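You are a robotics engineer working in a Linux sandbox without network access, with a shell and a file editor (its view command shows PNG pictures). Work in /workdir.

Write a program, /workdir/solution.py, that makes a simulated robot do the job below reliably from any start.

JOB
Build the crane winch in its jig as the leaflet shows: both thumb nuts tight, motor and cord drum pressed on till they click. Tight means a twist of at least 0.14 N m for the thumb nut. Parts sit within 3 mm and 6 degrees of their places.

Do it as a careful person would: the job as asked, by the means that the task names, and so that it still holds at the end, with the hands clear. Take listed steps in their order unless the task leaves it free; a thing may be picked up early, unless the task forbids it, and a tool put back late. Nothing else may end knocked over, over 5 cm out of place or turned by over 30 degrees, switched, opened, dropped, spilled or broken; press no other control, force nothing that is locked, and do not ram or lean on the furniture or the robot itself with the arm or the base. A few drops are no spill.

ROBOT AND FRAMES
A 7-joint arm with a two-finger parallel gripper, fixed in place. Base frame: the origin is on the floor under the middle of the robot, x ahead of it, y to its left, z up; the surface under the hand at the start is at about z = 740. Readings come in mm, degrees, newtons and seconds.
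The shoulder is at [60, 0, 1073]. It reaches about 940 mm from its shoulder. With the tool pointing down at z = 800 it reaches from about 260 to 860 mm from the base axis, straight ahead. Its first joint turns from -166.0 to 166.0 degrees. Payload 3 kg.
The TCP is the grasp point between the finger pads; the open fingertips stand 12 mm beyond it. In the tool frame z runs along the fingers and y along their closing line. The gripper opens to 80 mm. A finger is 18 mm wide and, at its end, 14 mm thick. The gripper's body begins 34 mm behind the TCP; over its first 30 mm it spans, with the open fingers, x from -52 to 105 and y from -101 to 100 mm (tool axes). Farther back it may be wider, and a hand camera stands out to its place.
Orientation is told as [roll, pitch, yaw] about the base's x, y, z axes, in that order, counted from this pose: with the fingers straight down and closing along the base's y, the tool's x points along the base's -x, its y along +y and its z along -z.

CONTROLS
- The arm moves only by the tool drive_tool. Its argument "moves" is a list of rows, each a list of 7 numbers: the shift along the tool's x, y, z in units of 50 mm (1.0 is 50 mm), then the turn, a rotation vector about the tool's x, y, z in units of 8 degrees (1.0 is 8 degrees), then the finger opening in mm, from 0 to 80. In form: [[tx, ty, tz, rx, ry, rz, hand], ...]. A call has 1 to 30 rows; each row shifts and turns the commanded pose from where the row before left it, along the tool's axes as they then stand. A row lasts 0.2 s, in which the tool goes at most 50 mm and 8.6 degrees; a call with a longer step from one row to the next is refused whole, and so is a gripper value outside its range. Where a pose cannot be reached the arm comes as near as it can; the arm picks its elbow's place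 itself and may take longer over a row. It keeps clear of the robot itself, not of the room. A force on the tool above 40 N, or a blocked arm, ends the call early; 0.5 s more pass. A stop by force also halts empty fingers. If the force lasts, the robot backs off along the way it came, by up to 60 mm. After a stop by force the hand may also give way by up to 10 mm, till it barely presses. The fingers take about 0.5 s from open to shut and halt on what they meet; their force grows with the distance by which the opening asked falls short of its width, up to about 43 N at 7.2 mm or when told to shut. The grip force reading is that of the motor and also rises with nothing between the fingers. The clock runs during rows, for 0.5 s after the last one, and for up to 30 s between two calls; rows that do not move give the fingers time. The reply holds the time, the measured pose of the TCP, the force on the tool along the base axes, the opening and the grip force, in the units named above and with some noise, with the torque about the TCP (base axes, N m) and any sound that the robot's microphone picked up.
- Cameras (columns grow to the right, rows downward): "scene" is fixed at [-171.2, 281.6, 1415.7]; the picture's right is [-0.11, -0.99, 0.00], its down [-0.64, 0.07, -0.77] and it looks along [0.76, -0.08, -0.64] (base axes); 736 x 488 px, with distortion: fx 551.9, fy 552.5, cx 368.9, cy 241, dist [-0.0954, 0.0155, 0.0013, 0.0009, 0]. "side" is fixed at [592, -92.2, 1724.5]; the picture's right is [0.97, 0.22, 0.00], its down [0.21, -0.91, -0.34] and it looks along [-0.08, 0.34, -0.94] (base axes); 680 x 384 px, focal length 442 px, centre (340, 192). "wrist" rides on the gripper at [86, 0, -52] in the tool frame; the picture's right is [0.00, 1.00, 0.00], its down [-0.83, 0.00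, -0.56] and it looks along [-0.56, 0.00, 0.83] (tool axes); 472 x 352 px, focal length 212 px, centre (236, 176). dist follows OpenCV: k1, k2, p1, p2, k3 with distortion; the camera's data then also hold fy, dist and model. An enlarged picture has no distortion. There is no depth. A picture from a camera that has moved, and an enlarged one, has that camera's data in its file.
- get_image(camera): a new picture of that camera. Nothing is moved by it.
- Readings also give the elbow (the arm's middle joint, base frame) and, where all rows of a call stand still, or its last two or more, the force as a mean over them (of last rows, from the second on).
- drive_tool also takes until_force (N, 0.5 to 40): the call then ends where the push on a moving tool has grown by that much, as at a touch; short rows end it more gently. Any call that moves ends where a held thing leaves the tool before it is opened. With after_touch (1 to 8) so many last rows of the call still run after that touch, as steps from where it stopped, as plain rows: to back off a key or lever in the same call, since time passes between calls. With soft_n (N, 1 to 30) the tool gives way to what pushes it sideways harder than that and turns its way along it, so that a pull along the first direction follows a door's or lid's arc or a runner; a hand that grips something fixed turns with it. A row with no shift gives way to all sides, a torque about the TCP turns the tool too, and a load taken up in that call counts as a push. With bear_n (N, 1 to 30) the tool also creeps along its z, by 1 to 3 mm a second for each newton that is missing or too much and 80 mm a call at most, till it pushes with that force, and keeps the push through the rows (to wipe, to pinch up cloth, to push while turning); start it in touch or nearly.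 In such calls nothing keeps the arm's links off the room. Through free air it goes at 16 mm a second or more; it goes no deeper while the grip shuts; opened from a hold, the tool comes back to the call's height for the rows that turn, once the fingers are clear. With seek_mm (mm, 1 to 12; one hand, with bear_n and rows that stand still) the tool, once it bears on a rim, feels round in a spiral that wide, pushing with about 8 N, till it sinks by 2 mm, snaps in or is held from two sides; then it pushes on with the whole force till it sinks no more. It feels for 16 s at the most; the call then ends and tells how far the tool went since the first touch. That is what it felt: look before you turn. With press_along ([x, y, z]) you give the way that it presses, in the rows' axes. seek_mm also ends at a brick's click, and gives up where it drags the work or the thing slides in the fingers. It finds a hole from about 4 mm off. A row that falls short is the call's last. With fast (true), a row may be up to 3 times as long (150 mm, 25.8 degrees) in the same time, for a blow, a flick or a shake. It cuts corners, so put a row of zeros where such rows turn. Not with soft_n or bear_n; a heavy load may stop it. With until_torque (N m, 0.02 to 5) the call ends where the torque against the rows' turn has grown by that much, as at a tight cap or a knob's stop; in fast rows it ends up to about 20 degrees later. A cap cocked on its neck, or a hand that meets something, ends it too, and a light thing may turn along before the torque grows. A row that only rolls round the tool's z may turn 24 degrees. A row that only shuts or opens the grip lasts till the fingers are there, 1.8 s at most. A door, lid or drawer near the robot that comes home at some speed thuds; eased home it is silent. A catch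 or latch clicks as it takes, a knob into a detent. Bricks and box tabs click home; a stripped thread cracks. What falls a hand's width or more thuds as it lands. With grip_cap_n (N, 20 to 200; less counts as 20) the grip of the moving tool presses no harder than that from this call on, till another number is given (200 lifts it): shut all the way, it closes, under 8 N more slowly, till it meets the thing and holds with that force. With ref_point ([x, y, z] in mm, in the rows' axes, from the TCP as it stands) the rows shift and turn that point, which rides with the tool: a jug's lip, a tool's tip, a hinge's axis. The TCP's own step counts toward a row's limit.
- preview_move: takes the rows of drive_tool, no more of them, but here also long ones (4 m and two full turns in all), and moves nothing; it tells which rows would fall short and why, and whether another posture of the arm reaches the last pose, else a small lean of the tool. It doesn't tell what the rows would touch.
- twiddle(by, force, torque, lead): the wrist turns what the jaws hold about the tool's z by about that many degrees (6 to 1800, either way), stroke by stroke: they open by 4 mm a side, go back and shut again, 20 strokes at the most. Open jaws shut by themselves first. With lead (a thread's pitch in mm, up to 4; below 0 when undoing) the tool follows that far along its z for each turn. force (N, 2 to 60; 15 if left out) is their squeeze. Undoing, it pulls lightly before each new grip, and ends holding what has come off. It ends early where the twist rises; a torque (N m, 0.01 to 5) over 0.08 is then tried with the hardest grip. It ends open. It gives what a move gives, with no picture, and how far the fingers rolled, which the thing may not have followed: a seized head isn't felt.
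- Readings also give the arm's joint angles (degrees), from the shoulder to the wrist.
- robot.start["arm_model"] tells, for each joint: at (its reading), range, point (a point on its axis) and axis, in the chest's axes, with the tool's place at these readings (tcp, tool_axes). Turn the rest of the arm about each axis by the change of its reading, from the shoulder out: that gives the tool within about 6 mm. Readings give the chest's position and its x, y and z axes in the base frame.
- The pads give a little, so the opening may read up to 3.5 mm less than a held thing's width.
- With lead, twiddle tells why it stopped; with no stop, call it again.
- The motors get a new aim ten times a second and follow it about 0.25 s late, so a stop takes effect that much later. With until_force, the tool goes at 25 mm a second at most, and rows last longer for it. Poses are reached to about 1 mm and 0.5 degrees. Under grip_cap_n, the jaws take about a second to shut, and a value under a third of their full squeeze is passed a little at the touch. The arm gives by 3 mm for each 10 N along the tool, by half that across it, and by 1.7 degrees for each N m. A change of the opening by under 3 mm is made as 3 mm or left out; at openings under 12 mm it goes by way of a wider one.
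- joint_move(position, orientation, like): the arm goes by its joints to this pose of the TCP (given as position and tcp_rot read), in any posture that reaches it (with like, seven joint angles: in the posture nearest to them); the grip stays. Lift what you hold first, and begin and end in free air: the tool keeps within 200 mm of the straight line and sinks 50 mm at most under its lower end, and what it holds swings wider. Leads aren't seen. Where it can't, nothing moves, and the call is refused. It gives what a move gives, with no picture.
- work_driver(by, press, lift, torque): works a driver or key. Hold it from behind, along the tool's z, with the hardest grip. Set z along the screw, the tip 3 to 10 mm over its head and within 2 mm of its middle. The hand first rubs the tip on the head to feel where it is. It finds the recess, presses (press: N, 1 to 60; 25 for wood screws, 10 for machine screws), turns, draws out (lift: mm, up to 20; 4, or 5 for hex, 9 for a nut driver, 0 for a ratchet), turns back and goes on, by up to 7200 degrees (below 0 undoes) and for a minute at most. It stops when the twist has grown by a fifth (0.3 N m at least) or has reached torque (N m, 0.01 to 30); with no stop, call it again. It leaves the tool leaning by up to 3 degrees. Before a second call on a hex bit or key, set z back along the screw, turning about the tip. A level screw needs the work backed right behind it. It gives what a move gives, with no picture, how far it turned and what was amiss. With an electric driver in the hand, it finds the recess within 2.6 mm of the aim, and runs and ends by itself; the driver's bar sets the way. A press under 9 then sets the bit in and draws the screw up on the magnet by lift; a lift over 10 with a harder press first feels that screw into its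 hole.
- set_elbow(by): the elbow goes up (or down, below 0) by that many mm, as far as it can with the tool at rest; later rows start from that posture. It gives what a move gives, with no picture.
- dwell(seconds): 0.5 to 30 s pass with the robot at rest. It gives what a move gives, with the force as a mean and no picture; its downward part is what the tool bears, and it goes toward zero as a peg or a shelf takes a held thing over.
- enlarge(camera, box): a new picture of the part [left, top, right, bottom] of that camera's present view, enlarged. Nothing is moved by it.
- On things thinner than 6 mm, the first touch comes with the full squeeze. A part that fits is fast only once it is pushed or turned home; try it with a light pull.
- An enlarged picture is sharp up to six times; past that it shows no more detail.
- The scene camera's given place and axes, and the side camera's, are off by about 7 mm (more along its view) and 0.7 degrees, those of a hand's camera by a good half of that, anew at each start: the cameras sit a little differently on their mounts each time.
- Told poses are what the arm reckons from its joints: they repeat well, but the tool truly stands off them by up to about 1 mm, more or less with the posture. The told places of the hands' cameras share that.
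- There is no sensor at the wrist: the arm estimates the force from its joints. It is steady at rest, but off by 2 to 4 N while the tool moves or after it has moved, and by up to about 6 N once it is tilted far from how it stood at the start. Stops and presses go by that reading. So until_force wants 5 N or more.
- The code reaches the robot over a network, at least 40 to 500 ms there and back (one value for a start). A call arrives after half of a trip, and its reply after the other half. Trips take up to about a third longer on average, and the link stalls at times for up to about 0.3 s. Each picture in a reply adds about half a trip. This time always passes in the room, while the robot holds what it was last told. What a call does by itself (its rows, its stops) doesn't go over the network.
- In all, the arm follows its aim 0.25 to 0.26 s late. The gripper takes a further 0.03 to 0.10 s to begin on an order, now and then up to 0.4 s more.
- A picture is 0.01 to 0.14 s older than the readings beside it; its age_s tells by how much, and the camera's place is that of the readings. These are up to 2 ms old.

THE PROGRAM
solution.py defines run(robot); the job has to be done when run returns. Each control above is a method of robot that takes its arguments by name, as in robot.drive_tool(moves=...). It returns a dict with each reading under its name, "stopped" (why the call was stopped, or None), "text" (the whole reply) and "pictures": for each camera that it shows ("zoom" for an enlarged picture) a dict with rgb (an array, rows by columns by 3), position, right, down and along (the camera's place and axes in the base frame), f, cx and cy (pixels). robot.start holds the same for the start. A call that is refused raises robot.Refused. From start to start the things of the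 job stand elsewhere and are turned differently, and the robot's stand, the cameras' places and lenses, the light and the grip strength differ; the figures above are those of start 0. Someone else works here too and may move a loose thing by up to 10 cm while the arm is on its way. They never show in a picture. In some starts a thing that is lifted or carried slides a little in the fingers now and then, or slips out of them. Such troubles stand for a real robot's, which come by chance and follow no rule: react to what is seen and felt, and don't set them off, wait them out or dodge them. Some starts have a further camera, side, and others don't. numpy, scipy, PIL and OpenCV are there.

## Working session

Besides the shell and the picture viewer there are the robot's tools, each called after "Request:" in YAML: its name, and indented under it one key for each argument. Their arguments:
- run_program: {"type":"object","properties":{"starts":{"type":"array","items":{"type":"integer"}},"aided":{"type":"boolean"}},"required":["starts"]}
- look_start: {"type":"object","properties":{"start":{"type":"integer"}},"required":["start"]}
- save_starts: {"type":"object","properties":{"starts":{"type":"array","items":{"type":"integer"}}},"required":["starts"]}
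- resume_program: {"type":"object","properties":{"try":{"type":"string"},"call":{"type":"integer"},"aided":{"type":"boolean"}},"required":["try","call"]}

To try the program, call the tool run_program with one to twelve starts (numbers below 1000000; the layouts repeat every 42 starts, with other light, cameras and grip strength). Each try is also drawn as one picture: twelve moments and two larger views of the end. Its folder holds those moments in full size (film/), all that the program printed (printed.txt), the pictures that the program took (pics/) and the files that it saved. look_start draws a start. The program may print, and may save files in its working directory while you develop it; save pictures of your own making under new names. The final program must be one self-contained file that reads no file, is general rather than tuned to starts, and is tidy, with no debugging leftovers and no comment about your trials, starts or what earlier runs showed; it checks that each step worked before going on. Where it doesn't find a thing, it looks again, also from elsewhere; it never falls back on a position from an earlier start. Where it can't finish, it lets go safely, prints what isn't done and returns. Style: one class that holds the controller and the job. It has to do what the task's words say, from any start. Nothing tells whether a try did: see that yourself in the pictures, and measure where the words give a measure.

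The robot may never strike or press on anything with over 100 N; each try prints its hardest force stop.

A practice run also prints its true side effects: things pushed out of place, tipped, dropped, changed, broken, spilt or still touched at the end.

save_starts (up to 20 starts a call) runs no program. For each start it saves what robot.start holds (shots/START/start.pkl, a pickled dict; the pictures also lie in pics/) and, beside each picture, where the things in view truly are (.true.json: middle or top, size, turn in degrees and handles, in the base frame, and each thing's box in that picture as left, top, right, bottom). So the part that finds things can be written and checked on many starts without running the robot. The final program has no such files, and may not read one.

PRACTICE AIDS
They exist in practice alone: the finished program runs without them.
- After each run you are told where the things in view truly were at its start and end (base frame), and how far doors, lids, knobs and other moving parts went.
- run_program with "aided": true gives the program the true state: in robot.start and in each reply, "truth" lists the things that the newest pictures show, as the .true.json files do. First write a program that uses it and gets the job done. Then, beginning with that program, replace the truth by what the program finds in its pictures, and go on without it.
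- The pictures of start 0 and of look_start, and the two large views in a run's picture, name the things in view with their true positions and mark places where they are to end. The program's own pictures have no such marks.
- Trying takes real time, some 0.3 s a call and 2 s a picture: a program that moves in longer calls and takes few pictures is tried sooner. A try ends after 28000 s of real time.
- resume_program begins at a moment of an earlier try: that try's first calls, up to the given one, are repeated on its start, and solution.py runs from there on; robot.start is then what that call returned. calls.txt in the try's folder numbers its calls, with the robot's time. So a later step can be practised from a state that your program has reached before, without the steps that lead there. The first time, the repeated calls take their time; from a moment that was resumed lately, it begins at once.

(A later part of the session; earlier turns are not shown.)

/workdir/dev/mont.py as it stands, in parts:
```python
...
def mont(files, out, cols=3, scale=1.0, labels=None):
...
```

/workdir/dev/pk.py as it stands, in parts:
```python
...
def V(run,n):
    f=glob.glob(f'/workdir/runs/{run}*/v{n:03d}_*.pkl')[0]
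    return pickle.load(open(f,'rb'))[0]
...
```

```bash
cd /workdir && ls && ls dev runs && cat dev/geo.py dev/base1.py
```

```text
dev
pics
runs
shots
solution.py
start0
dev:
P1.pkl
P2.pkl
P3.pkl
P4.pkl
base0.py
base1.py
camu.py
col.py
f1.py
f2.py
f3.py
f4.py
fitd.py
geo.py
m1.png
m2.png
models_dev.py
mont.py
pk.py
rect.py
tr.py

runs:
002_start0
003_start15
004_start7
005_start7
006_start7
007_start7
008_start0
008_start1
008_start11
008_start12
008_start14
008_start15
008_start17
008_start19
008_start2
008_start3
008_start4
008_start6
from collections import namedtuple

import cv2
import numpy as np
from scipy.spatial.transform import Rotation

# ------------------------------------------------------------------ frames (4 x 4, mm, degrees)

def frame(x=0.0, y=0.0, z=0.0, yaw=0.0):
    return twist([x, y, z, 0.0, 0.0, yaw])


def twist(v):
    """The frame made of a shift v[:3] and a rotation vector v[3:]."""
    T = np.eye(4)
    T[:3, :3] = Rotation.from_rotvec(np.radians(v[3:6])).as_matrix()
    T[:3, 3] = v[:3]
    return T


def untwist(T):
    return np.r_[T[:3, 3], np.degrees(Rotation.from_matrix(T[:3, :3]).as_rotvec())]


def apply(T, points):
    return np.asarray(points, float) @ T[:3, :3].T + T[:3, 3]


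inv = np.linalg.inv

# ------------------------------------------------------------------ shapes

Box = namedtuple("Box", "x0 x1 y0 y1 z0 z1 edges", defaults=["tbv"])
Rod = namedtuple("Rod", "x y r z0 z1 edges", defaults=["tbv"])


def ring(x, y, r, z):
    return Rod(x, y, r, z, z, "t")


def outline(shape, eye, step):
    """Points and directions along the top (t), bottom (b) and upright (v) edges of a shape."""
    points, along = [], []

    def line(a, b):
        a, b = np.array(a, float), np.array(b, float)
        length = np.linalg.norm(b - a)
        trim = min(0.2, 3.0 / length)
        s = np.linspace(trim, 1 - trim, int(min(length / step, 40)) + 2)
        points.append(a + s[:, None] * (b - a))
        along.append(np.tile((b - a) / length, (len(s), 1)))

    for s in shape:
        levels = [z for z, key in ((s.z1, "t"), (s.z0, "b")) if key in s.edges]
        if isinstance(s, Box):
            corners = [(s.x0, s.y0), (s.x1, s.y0), (s.x1, s.y1), (s.x0, s.y1)]
            for a, b in zip(corners, corners[1:] + corners[:1]):
                for z in levels:
                    line((*a, z), (*b, z))
                if "v" in s.edges:
                    line((*a, s.z0), (*a, s.z1))
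            continue
        a = np.linspace(0, 2 * np.pi, int(np.clip(2 * np.pi * s.r / step, 12, 120)), endpoint=False)
        for z in levels:
            points.append(np.c_[s.x + s.r * np.cos(a), s.y + s.r * np.sin(a), np.full(len(a), z)])
            along.append(np.c_[-np.sin(a), np.cos(a), np.zeros(len(a))])
        distance = np.hypot(eye[0] - s.x, eye[1] - s.y)
        if "v" in s.edges and distance > 2 * s.r:
            for side in (-1, 1):
                b = np.arctan2(eye[1] - s.y, eye[0] - s.x) + side * np.arccos(s.r / distance)
                foot = (s.x + s.r * np.cos(b), s.y + s.r * np.sin(b))
                line((*foot, s.z0), (*foot, s.z1))
    return np.vstack(points), np.vstack(along)


def hidden(shape, eye, points, grow):
    """Tells which points the shape, grown by so many mm, hides from the eye."""
    ray = eye - points
    ray[np.abs(ray) < 1e-9] = 1e-9
    out = np.zeros(len(points), bool)
    for s in shape:
        if s.z1 - s.z0 + 2 * grow <= 0 or s.z1 == s.z0:
            continue
        slabs = [(2, s.z0, s.z1)]
        near, far = np.zeros(len(points)), np.ones(len(points))
        if isinstance(s, Box):
            slabs += [(0, s.x0, s.x1), (1, s.y0, s.y1)]
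        else:
            o = points[:, :2] - (s.x, s.y)
            a, b = (ray[:, :2] ** 2).sum(1), (o * ray[:, :2]).sum(1)
            root = np.sqrt(np.maximum(b * b - a * ((o ** 2).sum(1) - (s.r + grow) ** 2), 0))
            near, far = np.maximum(near, (-b - root) / a), np.minimum(far, (-b + root) / a)
        for k, low, high in slabs:
            t0, t1 = (low - grow - points[:, k]) / ray[:, k], (high + grow - points[:, k]) / ray[:, k]
            near, far = np.maximum(near, np.minimum(t0, t1)), np.minimum(far, np.maximum(t0, t1))
        out |= near < far
    return out
from collections import namedtuple

import cv2
import numpy as np
from scipy.spatial.transform import Rotation

# ------------------------------------------------------------------ frames (4 x 4, mm, degrees)

def frame(x=0.0, y=0.0, z=0.0, yaw=0.0):
    return twist([x, y, z, 0.0, 0.0, yaw])


def twist(v):
    """The frame made of a shift v[:3] and a rotation vector v[3:]."""
    T = np.eye(4)
    T[:3, :3] = Rotation.from_rotvec(np.radians(v[3:6])).as_matrix()
    T[:3, 3] = v[:3]
    return T


def untwist(T):
    return np.r_[T[:3, 3], np.degrees(Rotation.from_matrix(T[:3, :3]).as_rotvec())]


def apply(T, points):
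    return np.asarray(points, float) @ T[:3, :3].T + T[:3, 3]


inv = np.linalg.inv

# ------------------------------------------------------------------ shapes

Box = namedtuple("Box", "x0 x1 y0 y1 z0 z1 edges", defaults=["tbv"])
Rod = namedtuple("Rod", "x y r z0 z1 edges", defaults=["tbv"])


def ring(x, y, r, z):
    return Rod(x, y, r, z, z, "t")


def outline(shape, eye, step):
    """Points and directions along the top (t), bottom (b) and upright (v) edges of a shape."""
    points, along = [], []

    def line(a, b):
        a, b = np.array(a, float), np.array(b, float)
        length = np.linalg.norm(b - a)
        trim = min(0.2, 3.0 / length)
        s = np.linspace(trim, 1 - trim, int(min(length / step, 40)) + 2)
        points.append(a + s[:, None] * (b - a))
        along.append(np.tile((b - a) / length, (len(s), 1)))

    for s in shape:
        levels = [z for z, key in ((s.z1, "t"), (s.z0, "b")) if key in s.edges]
        if isinstance(s, Box):
            corners = [(s.x0, s.y0), (s.x1, s.y0), (s.x1, s.y1), (s.x0, s.y1)]
            for a, b in zip(corners, corners[1:] + corners[:1]):
                for z in levels:
                    line((*a, z), (*b, z))
                if "v" in s.edges:
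                    line((*a, s.z0), (*a, s.z1))
            continue
        a = np.linspace(0, 2 * np.pi, int(np.clip(2 * np.pi * s.r / step, 12, 120)), endpoint=False)
        for z in levels:
            points.append(np.c_[s.x + s.r * np.cos(a), s.y + s.r * np.sin(a), np.full(len(a), z)])
            along.append(np.c_[-np.sin(a), np.cos(a), np.zeros(len(a))])
        distance = np.hypot(eye[0] - s.x, eye[1] - s.y)
        if "v" in s.edges and distance > 2 * s.r:
            for side in (-1, 1):
                b = np.arctan2(eye[1] - s.y, eye[0] - s.x) + side * np.arccos(s.r / distance)
                foot = (s.x + s.r * np.cos(b), s.y + s.r * np.sin(b))
                line((*foot, s.z0), (*foot, s.z1))
    return np.vstack(points), np.vstack(along)


def hidden(shape, eye, points, grow):
    """Tells which points the shape, grown by so many mm, hides from the eye."""
    ray = eye - points
    ray[np.abs(ray) < 1e-9] = 1e-9
    out = np.zeros(len(points), bool)
    for s in shape:
        if s.z1 - s.z0 + 2 * grow <= 0 or s.z1 == s.z0:
            continue
        slabs = [(2, s.z0, s.z1)]
        near, far = np.zeros(len(points)), np.ones(len(points))
        if isinstance(s, Box):
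            slabs += [(0, s.x0, s.x1), (1, s.y0, s.y1)]
        else:
            o = points[:, :2] - (s.x, s.y)
            a, b = (ray[:, :2] ** 2).sum(1), (o * ray[:, :2]).sum(1)
            root = np.sqrt(np.maximum(b * b - a * ((o ** 2).sum(1) - (s.r + grow) ** 2), 0))
            near, far = np.maximum(near, (-b - root) / a), np.minimum(far, (-b + root) / a)
        for k, low, high in slabs:
            t0, t1 = (low - grow - points[:, k]) / ray[:, k], (high + grow - points[:, k]) / ray[:, k]
            near, far = np.maximum(near, np.minimum(t0, t1)), np.minimum(far, np.maximum(t0, t1))
        out |= near < far
    return out
import pickle,time
FLIP=np.array([-1.,1,-1])
_a=np.radians(34.22)
MOUNT=np.eye(4); MOUNT[:3,:3]=np.array([[0,1,0],[np.cos(_a),0,np.sin(_a)],[np.sin(_a),0,-np.cos(_a)]]).T; MOUNT[:3,3]=[-86.38,0,51.0]
def lean(pitch,roll=0): return twist([0,0,0,roll,pitch,0])
def wrap(a): return (a+180)%360-180
def yaw_of(T): return np.degrees(np.arctan2(T[1,0]-T[0,1],T[0,0]+T[1,1]))
def az(T): return np.degrees(np.arctan2(T[1,3],T[0,3]-60))
class B:
    def __init__(s,robot):
        s.r=robot; s.read(robot.start); s.aim=s.hand.copy(); s.grip=80; s.n=0
    def read(s,r):
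        s.last=r; s.hand=np.eye(4); s.hand[:3,:3]=Rotation.from_euler('xyz',r['tcp_rot'],degrees=True).as_matrix(); s.hand[:3,3]=r['position']
    def go(s,T,step=45,rest=3,**kw):
        A=s.aim; y0=yaw_of(A); d=wrap(yaw_of(T)-y0)
        q=s.last['joint angles'][6]+wrap(az(T)-az(A))
        d=min((d-360,d,d+360),key=lambda t:abs(q-t+45))
        t0=untwist(frame(yaw=-y0)@A)[3:]; t1=untwist(frame(yaw=-y0-d)@T)[3:]
        n=int(max(1,np.ceil(np.linalg.norm(T[:3,3]-A[:3,3])/step),np.ceil(np.hypot(d,np.linalg.norm(t1-t0))/8)))
        rows=[]
        for i in range(1,n+1):
            k=i/n; N=frame(*(A[:3,3]+k*(T[:3,3]-A[:3,3])),y0+k*d)@twist([0,0,0,*(t0+k*(t1-t0))])
            v=untwist(inv(s.aim)@N); s.aim=N
            rows.append([float(x) for x in (*(v[:3]*FLIP/50),*(v[3:]*FLIP/8),s.grip)])
        rows+=[[0,0,0,0,0,0,s.grip]]*rest
        for i in range(0,len(rows),30):
            s.read(s.r.drive_tool(moves=rows[i:i+30],**kw))
            if s.last['stopped']:
                s.aim=s.hand.copy(); break
        print('go',np.round(T[:3,3],1),'e',np.round(s.hand[:3,3]-T[:3,3],1),np.round(untwist(s.hand@inv(T))[3:],1),s.last['stopped'],s.last['force'],s.last['joint angles'])
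    def shot(s,pt,k,name):
        X=apply(inv(s.hand@MOUNT),pt); u,v=np.array([236,176])+211.7*X[:2]/X[2]
        w,h=472/k,352/k
        l=min(max(u-w/2,0),472-w); t=min(max(v-h/2,0),352-h)
        pic=s.r.enlarge(camera='wrist',box=[float(l),float(t),float(l+w),float(t+h)])['pictures']['zoom']
        s.n+=1
        pickle.dump((pic,{k:v for k,v in s.last.items() if k not in('pictures',)}),open(f'v{s.n:03d}_{name}.pkl','wb'))
    def view(s,pt,yaw,elev,camz,zooms,name='',pitch=0):
        pt=np.array(pt,float); T=frame(yaw=yaw)@lean(pitch)
        f=np.array([np.cos(np.radians(yaw)),np.sin(np.radians(yaw)),0])
        cam=pt-f*(camz-pt[2])/np.tan(np.radians(elev)); cam[2]=camz
        T[:3,3]=cam-(T@MOUNT)[:3,3]
        s.go(T)
        print('pics from',s.n+1,name)
        for z in zooms:
            q,k=(pt,z) if np.isscalar(z) else z
            s.shot(np.array(q,float),k,name)
```

```bash
cd /workdir && cat dev/fitd.py dev/models_dev.py dev/pk.py dev/mont.py; cat solution.py | tail -60
```

```text
# dev-only: general fit with free shape parameters
import sys; sys.path.insert(0,'/workdir/dev')
from geo import *
import pickle,glob
from mont import mont
from scipy.ndimage import map_coordinates
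MOUNT=np.eye(4); a=np.radians(34.22); MOUNT[:3,:3]=np.array([[0,1,0],[-np.cos(a),0,-np.sin(a)],[-np.sin(a),0,np.cos(a)]]).T; MOUNT[:3,3]=[86.38,0,-51.0]
def LV(run,n):
    f=glob.glob(f'/workdir/runs/{run}*/v{n:03d}_*.pkl')[0]
    p,r=pickle.load(open(f,'rb'))
    T=np.eye(4); T[:3,:3]=Rotation.from_matrix(np.c_[p['right'],p['down'],p['along']]).as_matrix(); T[:3,3]=p['position']
    return dict(T=T,f=p['f'],c=np.array([p['cx'],p['cy']])-PP,rgb=p['rgb'],img=cv2.GaussianBlur(p['rgb'].astype('f4'),(0,0),0.8),w=r['width'],r=r)
PP=0.5
def fingers(w):
    out=[]
    for s in (-1,1):
        for x,y0,y1,z0,z1 in ((9,-2.5,15,-10,12),(11,3,28,-45,-8)):
            y=sorted((s*(w/2+y0),s*(w/2+y1))); out.append(Box(-x,x,*y,z0,z1))
    return out
def proj(v,C,P):
    X=apply(inv(C),P); return v['c']+v['f']*X[:,:2]/X[:,2:]
def samples(v,d,shape,T,px=5):
    C=v['T']@twist(d); eye=apply(inv(T),C[:3,3])
    step=px*apply(inv(C),T[:3,3])[2]/v['f']
    return C,eye,step
def search(v,uv,n,rad):
    s=np.arange(-np.ceil(rad)-2,np.ceil(rad)+2.1,0.5); t=np.c_[-n[:,1],n[:,0]]
    prof=0
    for k in (-1.5,0,1.5):
        g=(uv+k*t)[:,None]+s[None,:,None]*n[:,None]
        prof=prof+cv2.remap(v['img'],g[...,0].astype('f4'),g[...,1].astype('f4'),cv2.INTER_CUBIC,borderMode=cv2.BORDER_REPLICATE)/3
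    G=np.linalg.norm(prof[:,2:]-prof[:,:-2],axis=2); s=s[1:-1]
    pk=(G[:,1:-1]>=G[:,2:])&(G[:,1:-1]>G[:,:-2])
    sc=pk*np.sqrt(G[:,1:-1])*np.exp(-.5*(s[1:-1]/(0.7*rad))**2)
    k=sc.argmax(1)+1; i=np.arange(len(k)); a,b,c=G[i,k-1],G[i,k],G[i,k+1]
    off=s[k]+0.5*0.5*(a-c)/np.minimum(a-2*b+c,-1e-6)
    return off,np.where(sc.max(1)>0,b,0)
def fitall(groups,P,free,rads=(14,10,7,5,3,2,2,2),quiet=False,prior={}):
    """groups: list of (views, fn(P)->(shape,T)); P dict; cam delta = P['c0'..'c5']"""
    cam=lambda P:np.array([P[f'c{i}'] for i in range(6)])
    P0=dict(P)
    for rad in rads:
        Js,rs,ws,tag=[],[],[],[]
        for gi,(views,fn) in enumerate(groups):
            shape,T=fn(P)
            pert=[fn({**P,k:P[k]+1e-7}) for k in free]
            for vi,v in enumerate(views):
                C,eye,step=samples(v,cam(P),shape,T)
                p,t=outline(shape,eye,step); W=apply(T,p)
                uv=proj(v,C,W); tt=proj(v,C,apply(T,p+0.05*t))-uv
                L=np.linalg.norm(tt,axis=1); n=np.c_[-tt[:,1],tt[:,0]]/L[:,None]
                H=C@inv(MOUNT@twist(cam(P)))
                ok=~hidden(shape,eye,p,-0.05)&(uv>4).all(1)&(uv<[468,348]).all(1)&(L>0.25*0.05*5/step)
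                if not v.get('nofing'): ok&=~hidden(fingers(v['w']),apply(inv(H),C[:3,3]),apply(inv(H),W),0.7)
                if ok.sum()<3: continue
                off,g=search(v,uv[ok],n[ok],rad)
                J=np.zeros((ok.sum(),len(free)))
                for j,k in enumerate(free):
                    s2,T2=pert[j]; C2=v['T']@twist(cam({**P,k:P[k]+1e-7}))
                    p2=p if s2==shape else outline(s2,eye,step)[0]
                    J[:,j]=((proj(v,C2,apply(T2,p2[ok]))-uv[ok])*n[ok]).sum(1)/1e-7
                Js.append(J); rs.append(off); ws.append(g**2/(g**2+5**2)); tag.append((gi,vi))
                v.setdefault('dbg',{})[gi]=(uv[ok],uv[ok]+off[:,None]*n[ok],g)
        J=np.vstack(Js); r=np.concatenate(rs); w0=np.concatenate(ws); x=np.zeros(len(free))
        lam=np.array([1/prior.get(k,3)**2 for k in free]); x0=np.array([P0[k]-P[k] for k in free])
        for it in range(8):
            e=r-J@x; w=w0/(1+(e/(0.3*rad))**2)**(1 if rad>3 else 2)
            A=(J*w[:,None]).T@J+np.diag(lam); x=np.linalg.solve(A,(J*w[:,None]).T@r+lam*x0)
        P={**P,**{k:P[k]+x[j] for j,k in enumerate(free)}}
    if not quiet:
        sd=np.sqrt(np.diag(np.linalg.inv(A)))
        print(' '.join(f'{k}={P[k]:.2f}({s:.2f})' for k,s in zip(free,sd)))
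        print('median px',[round(float(np.median(np.abs(x))),2) for x in rs])
    return P
def draw(views,out='/workdir/dev/m1.png',cols=3,k=1.4):
    ims=[]
    for v in views:
        im=cv2.resize(v['rgb'][...,::-1],None,fx=k,fy=k,interpolation=cv2.INTER_CUBIC)
        for uv,q,g in v.get('dbg',{}).values():
            for a,b in zip(uv,q):
                cv2.circle(im,tuple(np.round(((a+.5)*k-.5)*16).astype(int)),14,(255,0,255) if np.linalg.norm(a-b)>1 else (255,255,0),-1,cv2.LINE_AA,4)
        ims.append(im[::-1,::-1].copy())
    mont(ims,out,cols)
from fitd import *
def jig(P):
    s=[Box(-P['L'],P['L'],-P['W'],P['W'],-P['H'],0,'t')]
    h=P['h']
    for sy in (-1,1):
        y=sorted((sy*P['yi'],sy*P['yo']))
        for sx in (-1,1):
            s.append(Box(*sorted((sx*P['xa'],sx*P['xb'])),*y,0,h))
        s.append(Box(-P['xo'],-P['xi'],*sorted((sy*P['ya'],sy*P['yb'])),0,h))
    s.append(Box(P['xi'],P['xo'],-P['yc'],P['yc'],0,h))
    return s,frame(P['jx'],P['jy'],P['jz'],P['ja'])
def case(P):
    L,W,h,t,f=P['cL'],P['cW'],P['ch'],P['ct'],P['cf']
    s=[Box(-L,L,-W,W,0,f,'b'),Box(-L,L,-W,-W+t,0,h,'t'),Box(-L,L,W-t,W,0,h,'t'),Box(-L,-L+t,-W,W,0,h,'t'),Box(L-t,L,-W,W,0,h,'t'),
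       Box(-P['tabx'],-L,-P['taby'],P['taby'],0,P['tabz'],'tv'),Box(-L+t,L-t,-W+t,W-t,0,f,'t')]
    for k in ('b0','b1','b2'):
        s+=[Rod(P[k],0,P['br'],f,P['bh']),ring(P[k],0,P['hr'],P['bh'])]
    for sx in (-1,1):
        s+=[Rod(sx*P['px'],0,P['pr'],f,P['ph']),Rod(sx*P['px'],0,P['sr'],P['ph'],P['sh'],'tv')]
    return s,frame(P['cx'],P['cy'],P['cz'],P['ca'])
def bridge(P):
    L,W,h=P['bL'],P['bW'],P['bt']
    s=[Box(-L,L,-W,W,0,h,'tb')]
    for sy in (-1,1):
        s.append(Box(P['ra'],P['rb'],*sorted((sy*W,sy*P['ri'])),h,P['rh'],'tv'))
        s.append(Box(P['m']-P['ma'],P['m']+P['ma'],*sorted((sy*P['mb'],sy*(P['mb']+P['mt']))),h,P['mh'],'tb'))
        s.append(Box(*sorted((P['m']+sy*P['ma'],P['m']+sy*(P['ma']+P['mt']))),-P['mb']-P['mt'],P['mb']+P['mt'],h,P['mh']))
        s.append(ring(sy*P['bpx'],0,P['bpr'],h))
    for k in ('h0','h1','h2'): s.append(ring(P[k],0,P['bhr'],h))
    s.append(ring(P['m'],0,P['mr'],h))
    return s,frame(P['bx'],P['by'],P['bz'],P['ba'])
def drum(P): return [Rod(0,0,P['dr'],0,P['d1']),Rod(0,0,P['dc'],P['d1'],P['d2'],'vb'),Rod(0,0,P['dr'],P['d2'],P['d3']),ring(0,0,P['dk'],P['d3']),Rod(0,0,P['dt'],P['d3'],P['d4'],'t')],frame(P['dx'],P['dy'],P['dz'])
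def spacer(P): return [Rod(0,0,P['spr'],0,P['sph']),ring(0,0,P['sphr'],P['sph'])],frame(P['spx'],P['spy'],P['spz'])
def nut(P): return [Rod(0,0,P['nc'],0,P['n1'],'vb'),Rod(0,0,P['nr'],P['n1'],P['n2']),ring(0,0,P['nh'],P['n2'])],frame(P['nx'],P['ny'],P['nz'])
def tray(P):
    s=[Box(-P['tL'],P['tL'],-P['tW'],P['tW'],0,P['tH'],'tb')]
    H=P['tH']
    for k in 'wrg':
        s+=[Rod(P[k+'x'],P['gy'],P[k+'R'],P[k+'0'],P[k+'1'],'tb'),Rod(P[k+'x'],P['gy'],P['hub'],H,P['gt'],'tv'),ring(P[k+'x'],P['gy'],2.2,P['gt'])]
    for k,top in (('s0','lt'),('s1','st'),('s2','st')):
        s+=[Rod(P[k],P['sy'],P['sbr'],H,P['sbh']),Rod(P[k],P['sy'],P['shr'],P['sbh'],P[top]-1,'v'),ring(P[k],P['sy'],1.2,P[top])]
    s+=[Rod(P['mx'],P['my'],P['mbr'],H,P['mbh'])]
    s+=[Box(P['mx']-P['mA'],P['mx']+P['mA'],P['my']-P['mB'],P['my']+P['mB'],P['mbh'],P['mT'],'tv'),Rod(P['mx'],P['my'],P['mk'],P['mT'],P['mT2'],'t'),ring(P['mx'],P['my'],1,P['mT3'])]
    return s,frame(P['tx'],P['ty'],P['tz'],P['ta'])
import pickle,glob,sys,cv2,numpy as np
sys.path.insert(0,'/workdir/dev')
from mont import mont
def V(run,n):
    f=glob.glob(f'/workdir/runs/{run}*/v{n:03d}_*.pkl')[0]
    return pickle.load(open(f,'rb'))[0]
def show(run,ns,out='/workdir/dev/m1.png',cols=2,scale=2,flip=False):
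    mont([V(run,n)['rgb'][...,::-1].copy() if not flip else V(run,n)['rgb'][::-1,::-1,::-1].copy() for n in ns],out,cols,scale,[str(n) for n in ns])
import sys, cv2, numpy as np
def mont(files, out, cols=3, scale=1.0, labels=None):
    ims=[cv2.imread(f) if isinstance(f,str) else f for f in files]
    ims=[cv2.resize(i,None,fx=scale,fy=scale,interpolation=cv2.INTER_AREA if scale<1 else cv2.INTER_CUBIC) for i in ims]
    h=max(i.shape[0] for i in ims); w=max(i.shape[1] for i in ims)
    rows=(len(ims)+cols-1)//cols
    M=np.zeros((rows*h,cols*w,3),np.uint8)
    for k,i in enumerate(ims):
        r,c=divmod(k,cols); M[r*h:r*h+i.shape[0],c*w:c*w+i.shape[1]]=i
        l=labels[k] if labels else (files[k] if isinstance(files[k],str) else str(k))
        cv2.putText(M,l[-32:],(c*w+4,r*h+14),cv2.FONT_HERSHEY_SIMPLEX,0.45,(0,255,255),1)
    cv2.imwrite(out,M)
if __name__=='__main__':
    mont(sys.argv[4:],sys.argv[1],int(sys.argv[2]),float(sys.argv[3]))
        s.r=robot; s.read(robot.start); s.aim=s.hand.copy(); s.grip=80; s.n=0
    def read(s,r):
        s.last=r; s.hand=np.eye(4); s.hand[:3,:3]=Rotation.from_euler('xyz',r['tcp_rot'],degrees=True).as_matrix(); s.hand[:3,3]=r['position']
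    def go(s,T,step=45,rest=3,**kw):
        A=s.aim; y0=yaw_of(A); d=wrap(yaw_of(T)-y0)
        q=s.last['joint angles'][6]+wrap(az(T)-az(A))
        d=min((d-360,d,d+360),key=lambda t:abs(q-t+45))
        t0=untwist(frame(yaw=-y0)@A)[3:]; t1=untwist(frame(yaw=-y0-d)@T)[3:]
        n=int(max(1,np.ceil(np.linalg.norm(T[:3,3]-A[:3,3])/step),np.ceil(np.hypot(d,np.linalg.norm(t1-t0))/8)))
        rows=[]
        for i in range(1,n+1):
            k=i/n; N=frame(*(A[:3,3]+k*(T[:3,3]-A[:3,3])),y0+k*d)@twist([0,0,0,*(t0+k*(t1-t0))])
            v=untwist(inv(s.aim)@N); s.aim=N
            rows.append([float(x) for x in (*(v[:3]*FLIP/50),*(v[3:]*FLIP/8),s.grip)])
        rows+=[[0,0,0,0,0,0,s.grip]]*rest
        for i in range(0,len(rows),30):
            s.read(s.r.drive_tool(moves=rows[i:i+30],**kw))
            if s.last['stopped']:
                s.aim=s.hand.copy(); break
        print('go',np.round(T[:3,3],1),'e',np.round(s.hand[:3,3]-T[:3,3],1),np.round(untwist(s.hand@inv(T))[3:],1),s.last['stopped'],s.last['force'],s.last['joint angles'])
    def shot(s,pt,k,name):
        X=apply(inv(s.hand@MOUNT),pt); u,v=np.array([236,176])+211.7*X[:2]/X[2]
        w,h=472/k,352/k
        l=min(max(u-w/2,0),472-w); t=min(max(v-h/2,0),352-h)
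        pic=s.r.enlarge(camera='wrist',box=[float(l),float(t),float(l+w),float(t+h)])['pictures']['zoom']
        s.n+=1
        pickle.dump((pic,{k:v for k,v in s.last.items() if k not in('pictures',)}),open(f'v{s.n:03d}_{name}.pkl','wb'))
    def view(s,pt,yaw,elev,camz,zooms,name='',pitch=0):
        pt=np.array(pt,float); T=frame(yaw=yaw)@lean(pitch)
        f=np.array([np.cos(np.radians(yaw)),np.sin(np.radians(yaw)),0])
        cam=pt-f*(camz-pt[2])/np.tan(np.radians(elev)); cam[2]=camz
        T[:3,3]=cam-(T@MOUNT)[:3,3]
        s.go(T)
        print('pics from',s.n+1,name)
        for z in zooms:
            q,k=(pt,z) if np.isscalar(z) else z
            s.shot(np.array(q,float),k,name)
def run(robot):
    b=B(robot)
    c=robot.start['pictures']['scene']
    L=np.log(cv2.GaussianBlur(c['rgb'].astype('f4'),(0,0),1)+4); u=L[...,0]-L[...,1]; v=L[...,2]-L[...,1]
    m=(abs(u+.22)<.1)&(abs(v+.19)<.1)
    yy,xx=np.nonzero(m); d=((xx-c['cx'])/c['f'])[:,None]*c['right']+((yy-c['cy'])/c['f'])[:,None]*c['down']+c['along']
    P=c['position']+d*((740-c['position'][2])/d[:,2:]); ctr=np.median(P,0)
    a=np.degrees(np.arctan2(ctr[1],ctr[0]-60)); print(ctr,a)
    def snap(name):
        r=robot.get_image(camera='wrist'); b.n+=1
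        pickle.dump((r['pictures']['wrist'],b.last),open(f'v{b.n:03d}_{name}.pkl','wb'))
        return r
    b.go(frame(60,0,0,a)@frame(400,0,1020)); r=snap('o')
    ty=[t for t in robot.start['truth'] if t['name']=='white gear'][0]['yaw']+180
    jy=min((0,-45,-90),key=lambda y:abs(wrap(y+68-a)))
    J=frame(ctr[0],ctr[1],0,jy)
    for x in (-190,190):
        b.go(J@frame(x,-150,1000,90)); r=snap('o')
    print(r['text'])
    H=b.hand
    for i in range(2):
        b.read(robot.dwell(seconds=0.5)); p=robot.get_image(camera='wrist')['pictures']['wrist']
        print(np.round(b.hand[:3,3]-H[:3,3],2),np.round(apply(inv(b.hand),p['position']),2))
```

View /workdir/start0/pics/000_scene.png

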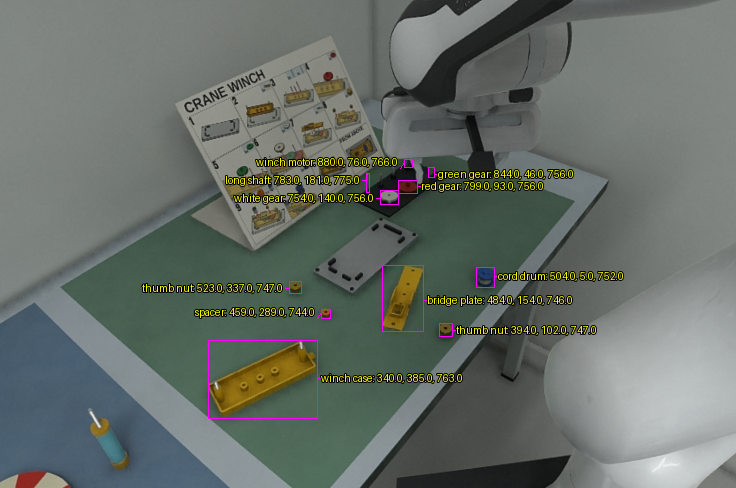

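```bash
cd /workdir && python -c "
import sys; sys.path.insert(0,'dev')
from pk import *
ims=[];l=[]
for s in (0,2,4,6):
  for n in (1,2,3):
    ims.append(V(f'008_start{s}/../008_start{s}',n)['rgb'][::-1,::-1,::-1].copy()); l.append(f'{s}:{n}')
mont(ims,'dev/m1.png',3,1.2,l)
"; cat shots/0/pics/000_scene.true.json | head -c 3000; tail -5 runs/008_start0/printed.txt
```

```text
{"time_s": 0.0, "things": [{"name": "winch case", "centre": [340.0, 385.0, 763.0], "size": [162.0, 56.0, 46.0], "yaw": 116.0, "tilt": 0, "foot_top_z": [740.0, 786.0], "box": [208, 340, 317, 418]}, {"name": "long shaft", "centre": [783.0, 181.0, 775.0], "size": [4.0, 4.0, 58.0], "yaw": 134.0, "tilt": 0, "foot_top_z": [746.0, 804.0], "box": [366, 173, 369, 192]}, {"name": "red gear", "centre": [799.0, 93.0, 756.0], "size": [39.0, 39.0, 20.0], "yaw": 134.0, "tilt": 0, "foot_top_z": [746.0, 766.0], "box": [398, 180, 417, 193]}, {"name": "green gear", "centre": [844.0, 46.0, 756.0], "size": [35.0, 35.0, 20.0], "yaw": 134.0, "tilt": 0, "foot_top_z": [746.0, 766.0], "box": [428, 167, 434, 177]}, {"name": "white gear", "centre": [754.0, 140.0, 756.0], "size": [35.0, 35.0, 20.0], "yaw": 134.0, "tilt": 0, "foot_top_z": [746.0, 766.0], "box": [380, 190, 398, 204]}, {"name": "bridge plate", "centre": [484.0, 154.0, 746.0], "size": [152.0, 34.0, 13.0], "yaw": -24.0, "tilt": 0, "foot_top_z": [740.0, 753.0], "box": [382, 265, 423, 331]}, {"name": "spacer", "centre": [459.0, 289.0, 744.0], "size": [14.0, 14.0, 8.0], "yaw": -106.0, "tilt": 0, "foot_top_z": [740.0, 748.0], "box": [321, 309, 330, 318]}, {"name": "thumb nut", "centre": [523.0, 337.0, 747.0], "size": [20.0, 20.0, 14.0], "yaw": -116.0, "tilt": 0, "foot_top_z": [740.0, 754.0], "box": [289, 281, 301, 293]}, {"name": "thumb nut", "centre": [394.0, 102.0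, 747.0], "size": [20.0, 20.0, 14.0], "yaw": -180.0, "tilt": 0, "foot_top_z": [740.0, 754.0], "box": [439, 323, 452, 336]}, {"name": "winch motor", "centre": [880.0, 76.0, 766.0], "size": [20.0, 15.0, 37.0], "yaw": -46.0, "tilt": 0, "foot_top_z": [748.0, 785.0], "box": [404, 159, 412, 167]}, {"name": "cord drum", "centre": [504.0, 5.0, 752.0], "size": [30.0, 30.0, 24.0], "yaw": 17.0, "tilt": 0, "foot_top_z": [740.0, 764.0], "box": [476, 267, 494, 287]}]}go [ 252.   328.6 1000. ] e [-0.6 -0.1 -0.3] [0. 0. 0.] None [-0.8, -0.3, 3.0] [39.4, -25.3, 20.8, 154.4, 11.4, 50.1, 6.0]
go [ 520.7   59.9 1000. ] e [-0.5 -0.1 -0.3] [0. 0. 0.] None [-0.7, -1.0, 2.0] [16.8, -8.9, -9.3, 140.1, -1.9, 48.8, -36.2]
taken
[-0.1  0.1  0. ] [-86.62  -0.21  51.4 ]
[-0.1  0.1  0. ] [-86.62  -0.21  51.4 ]
```

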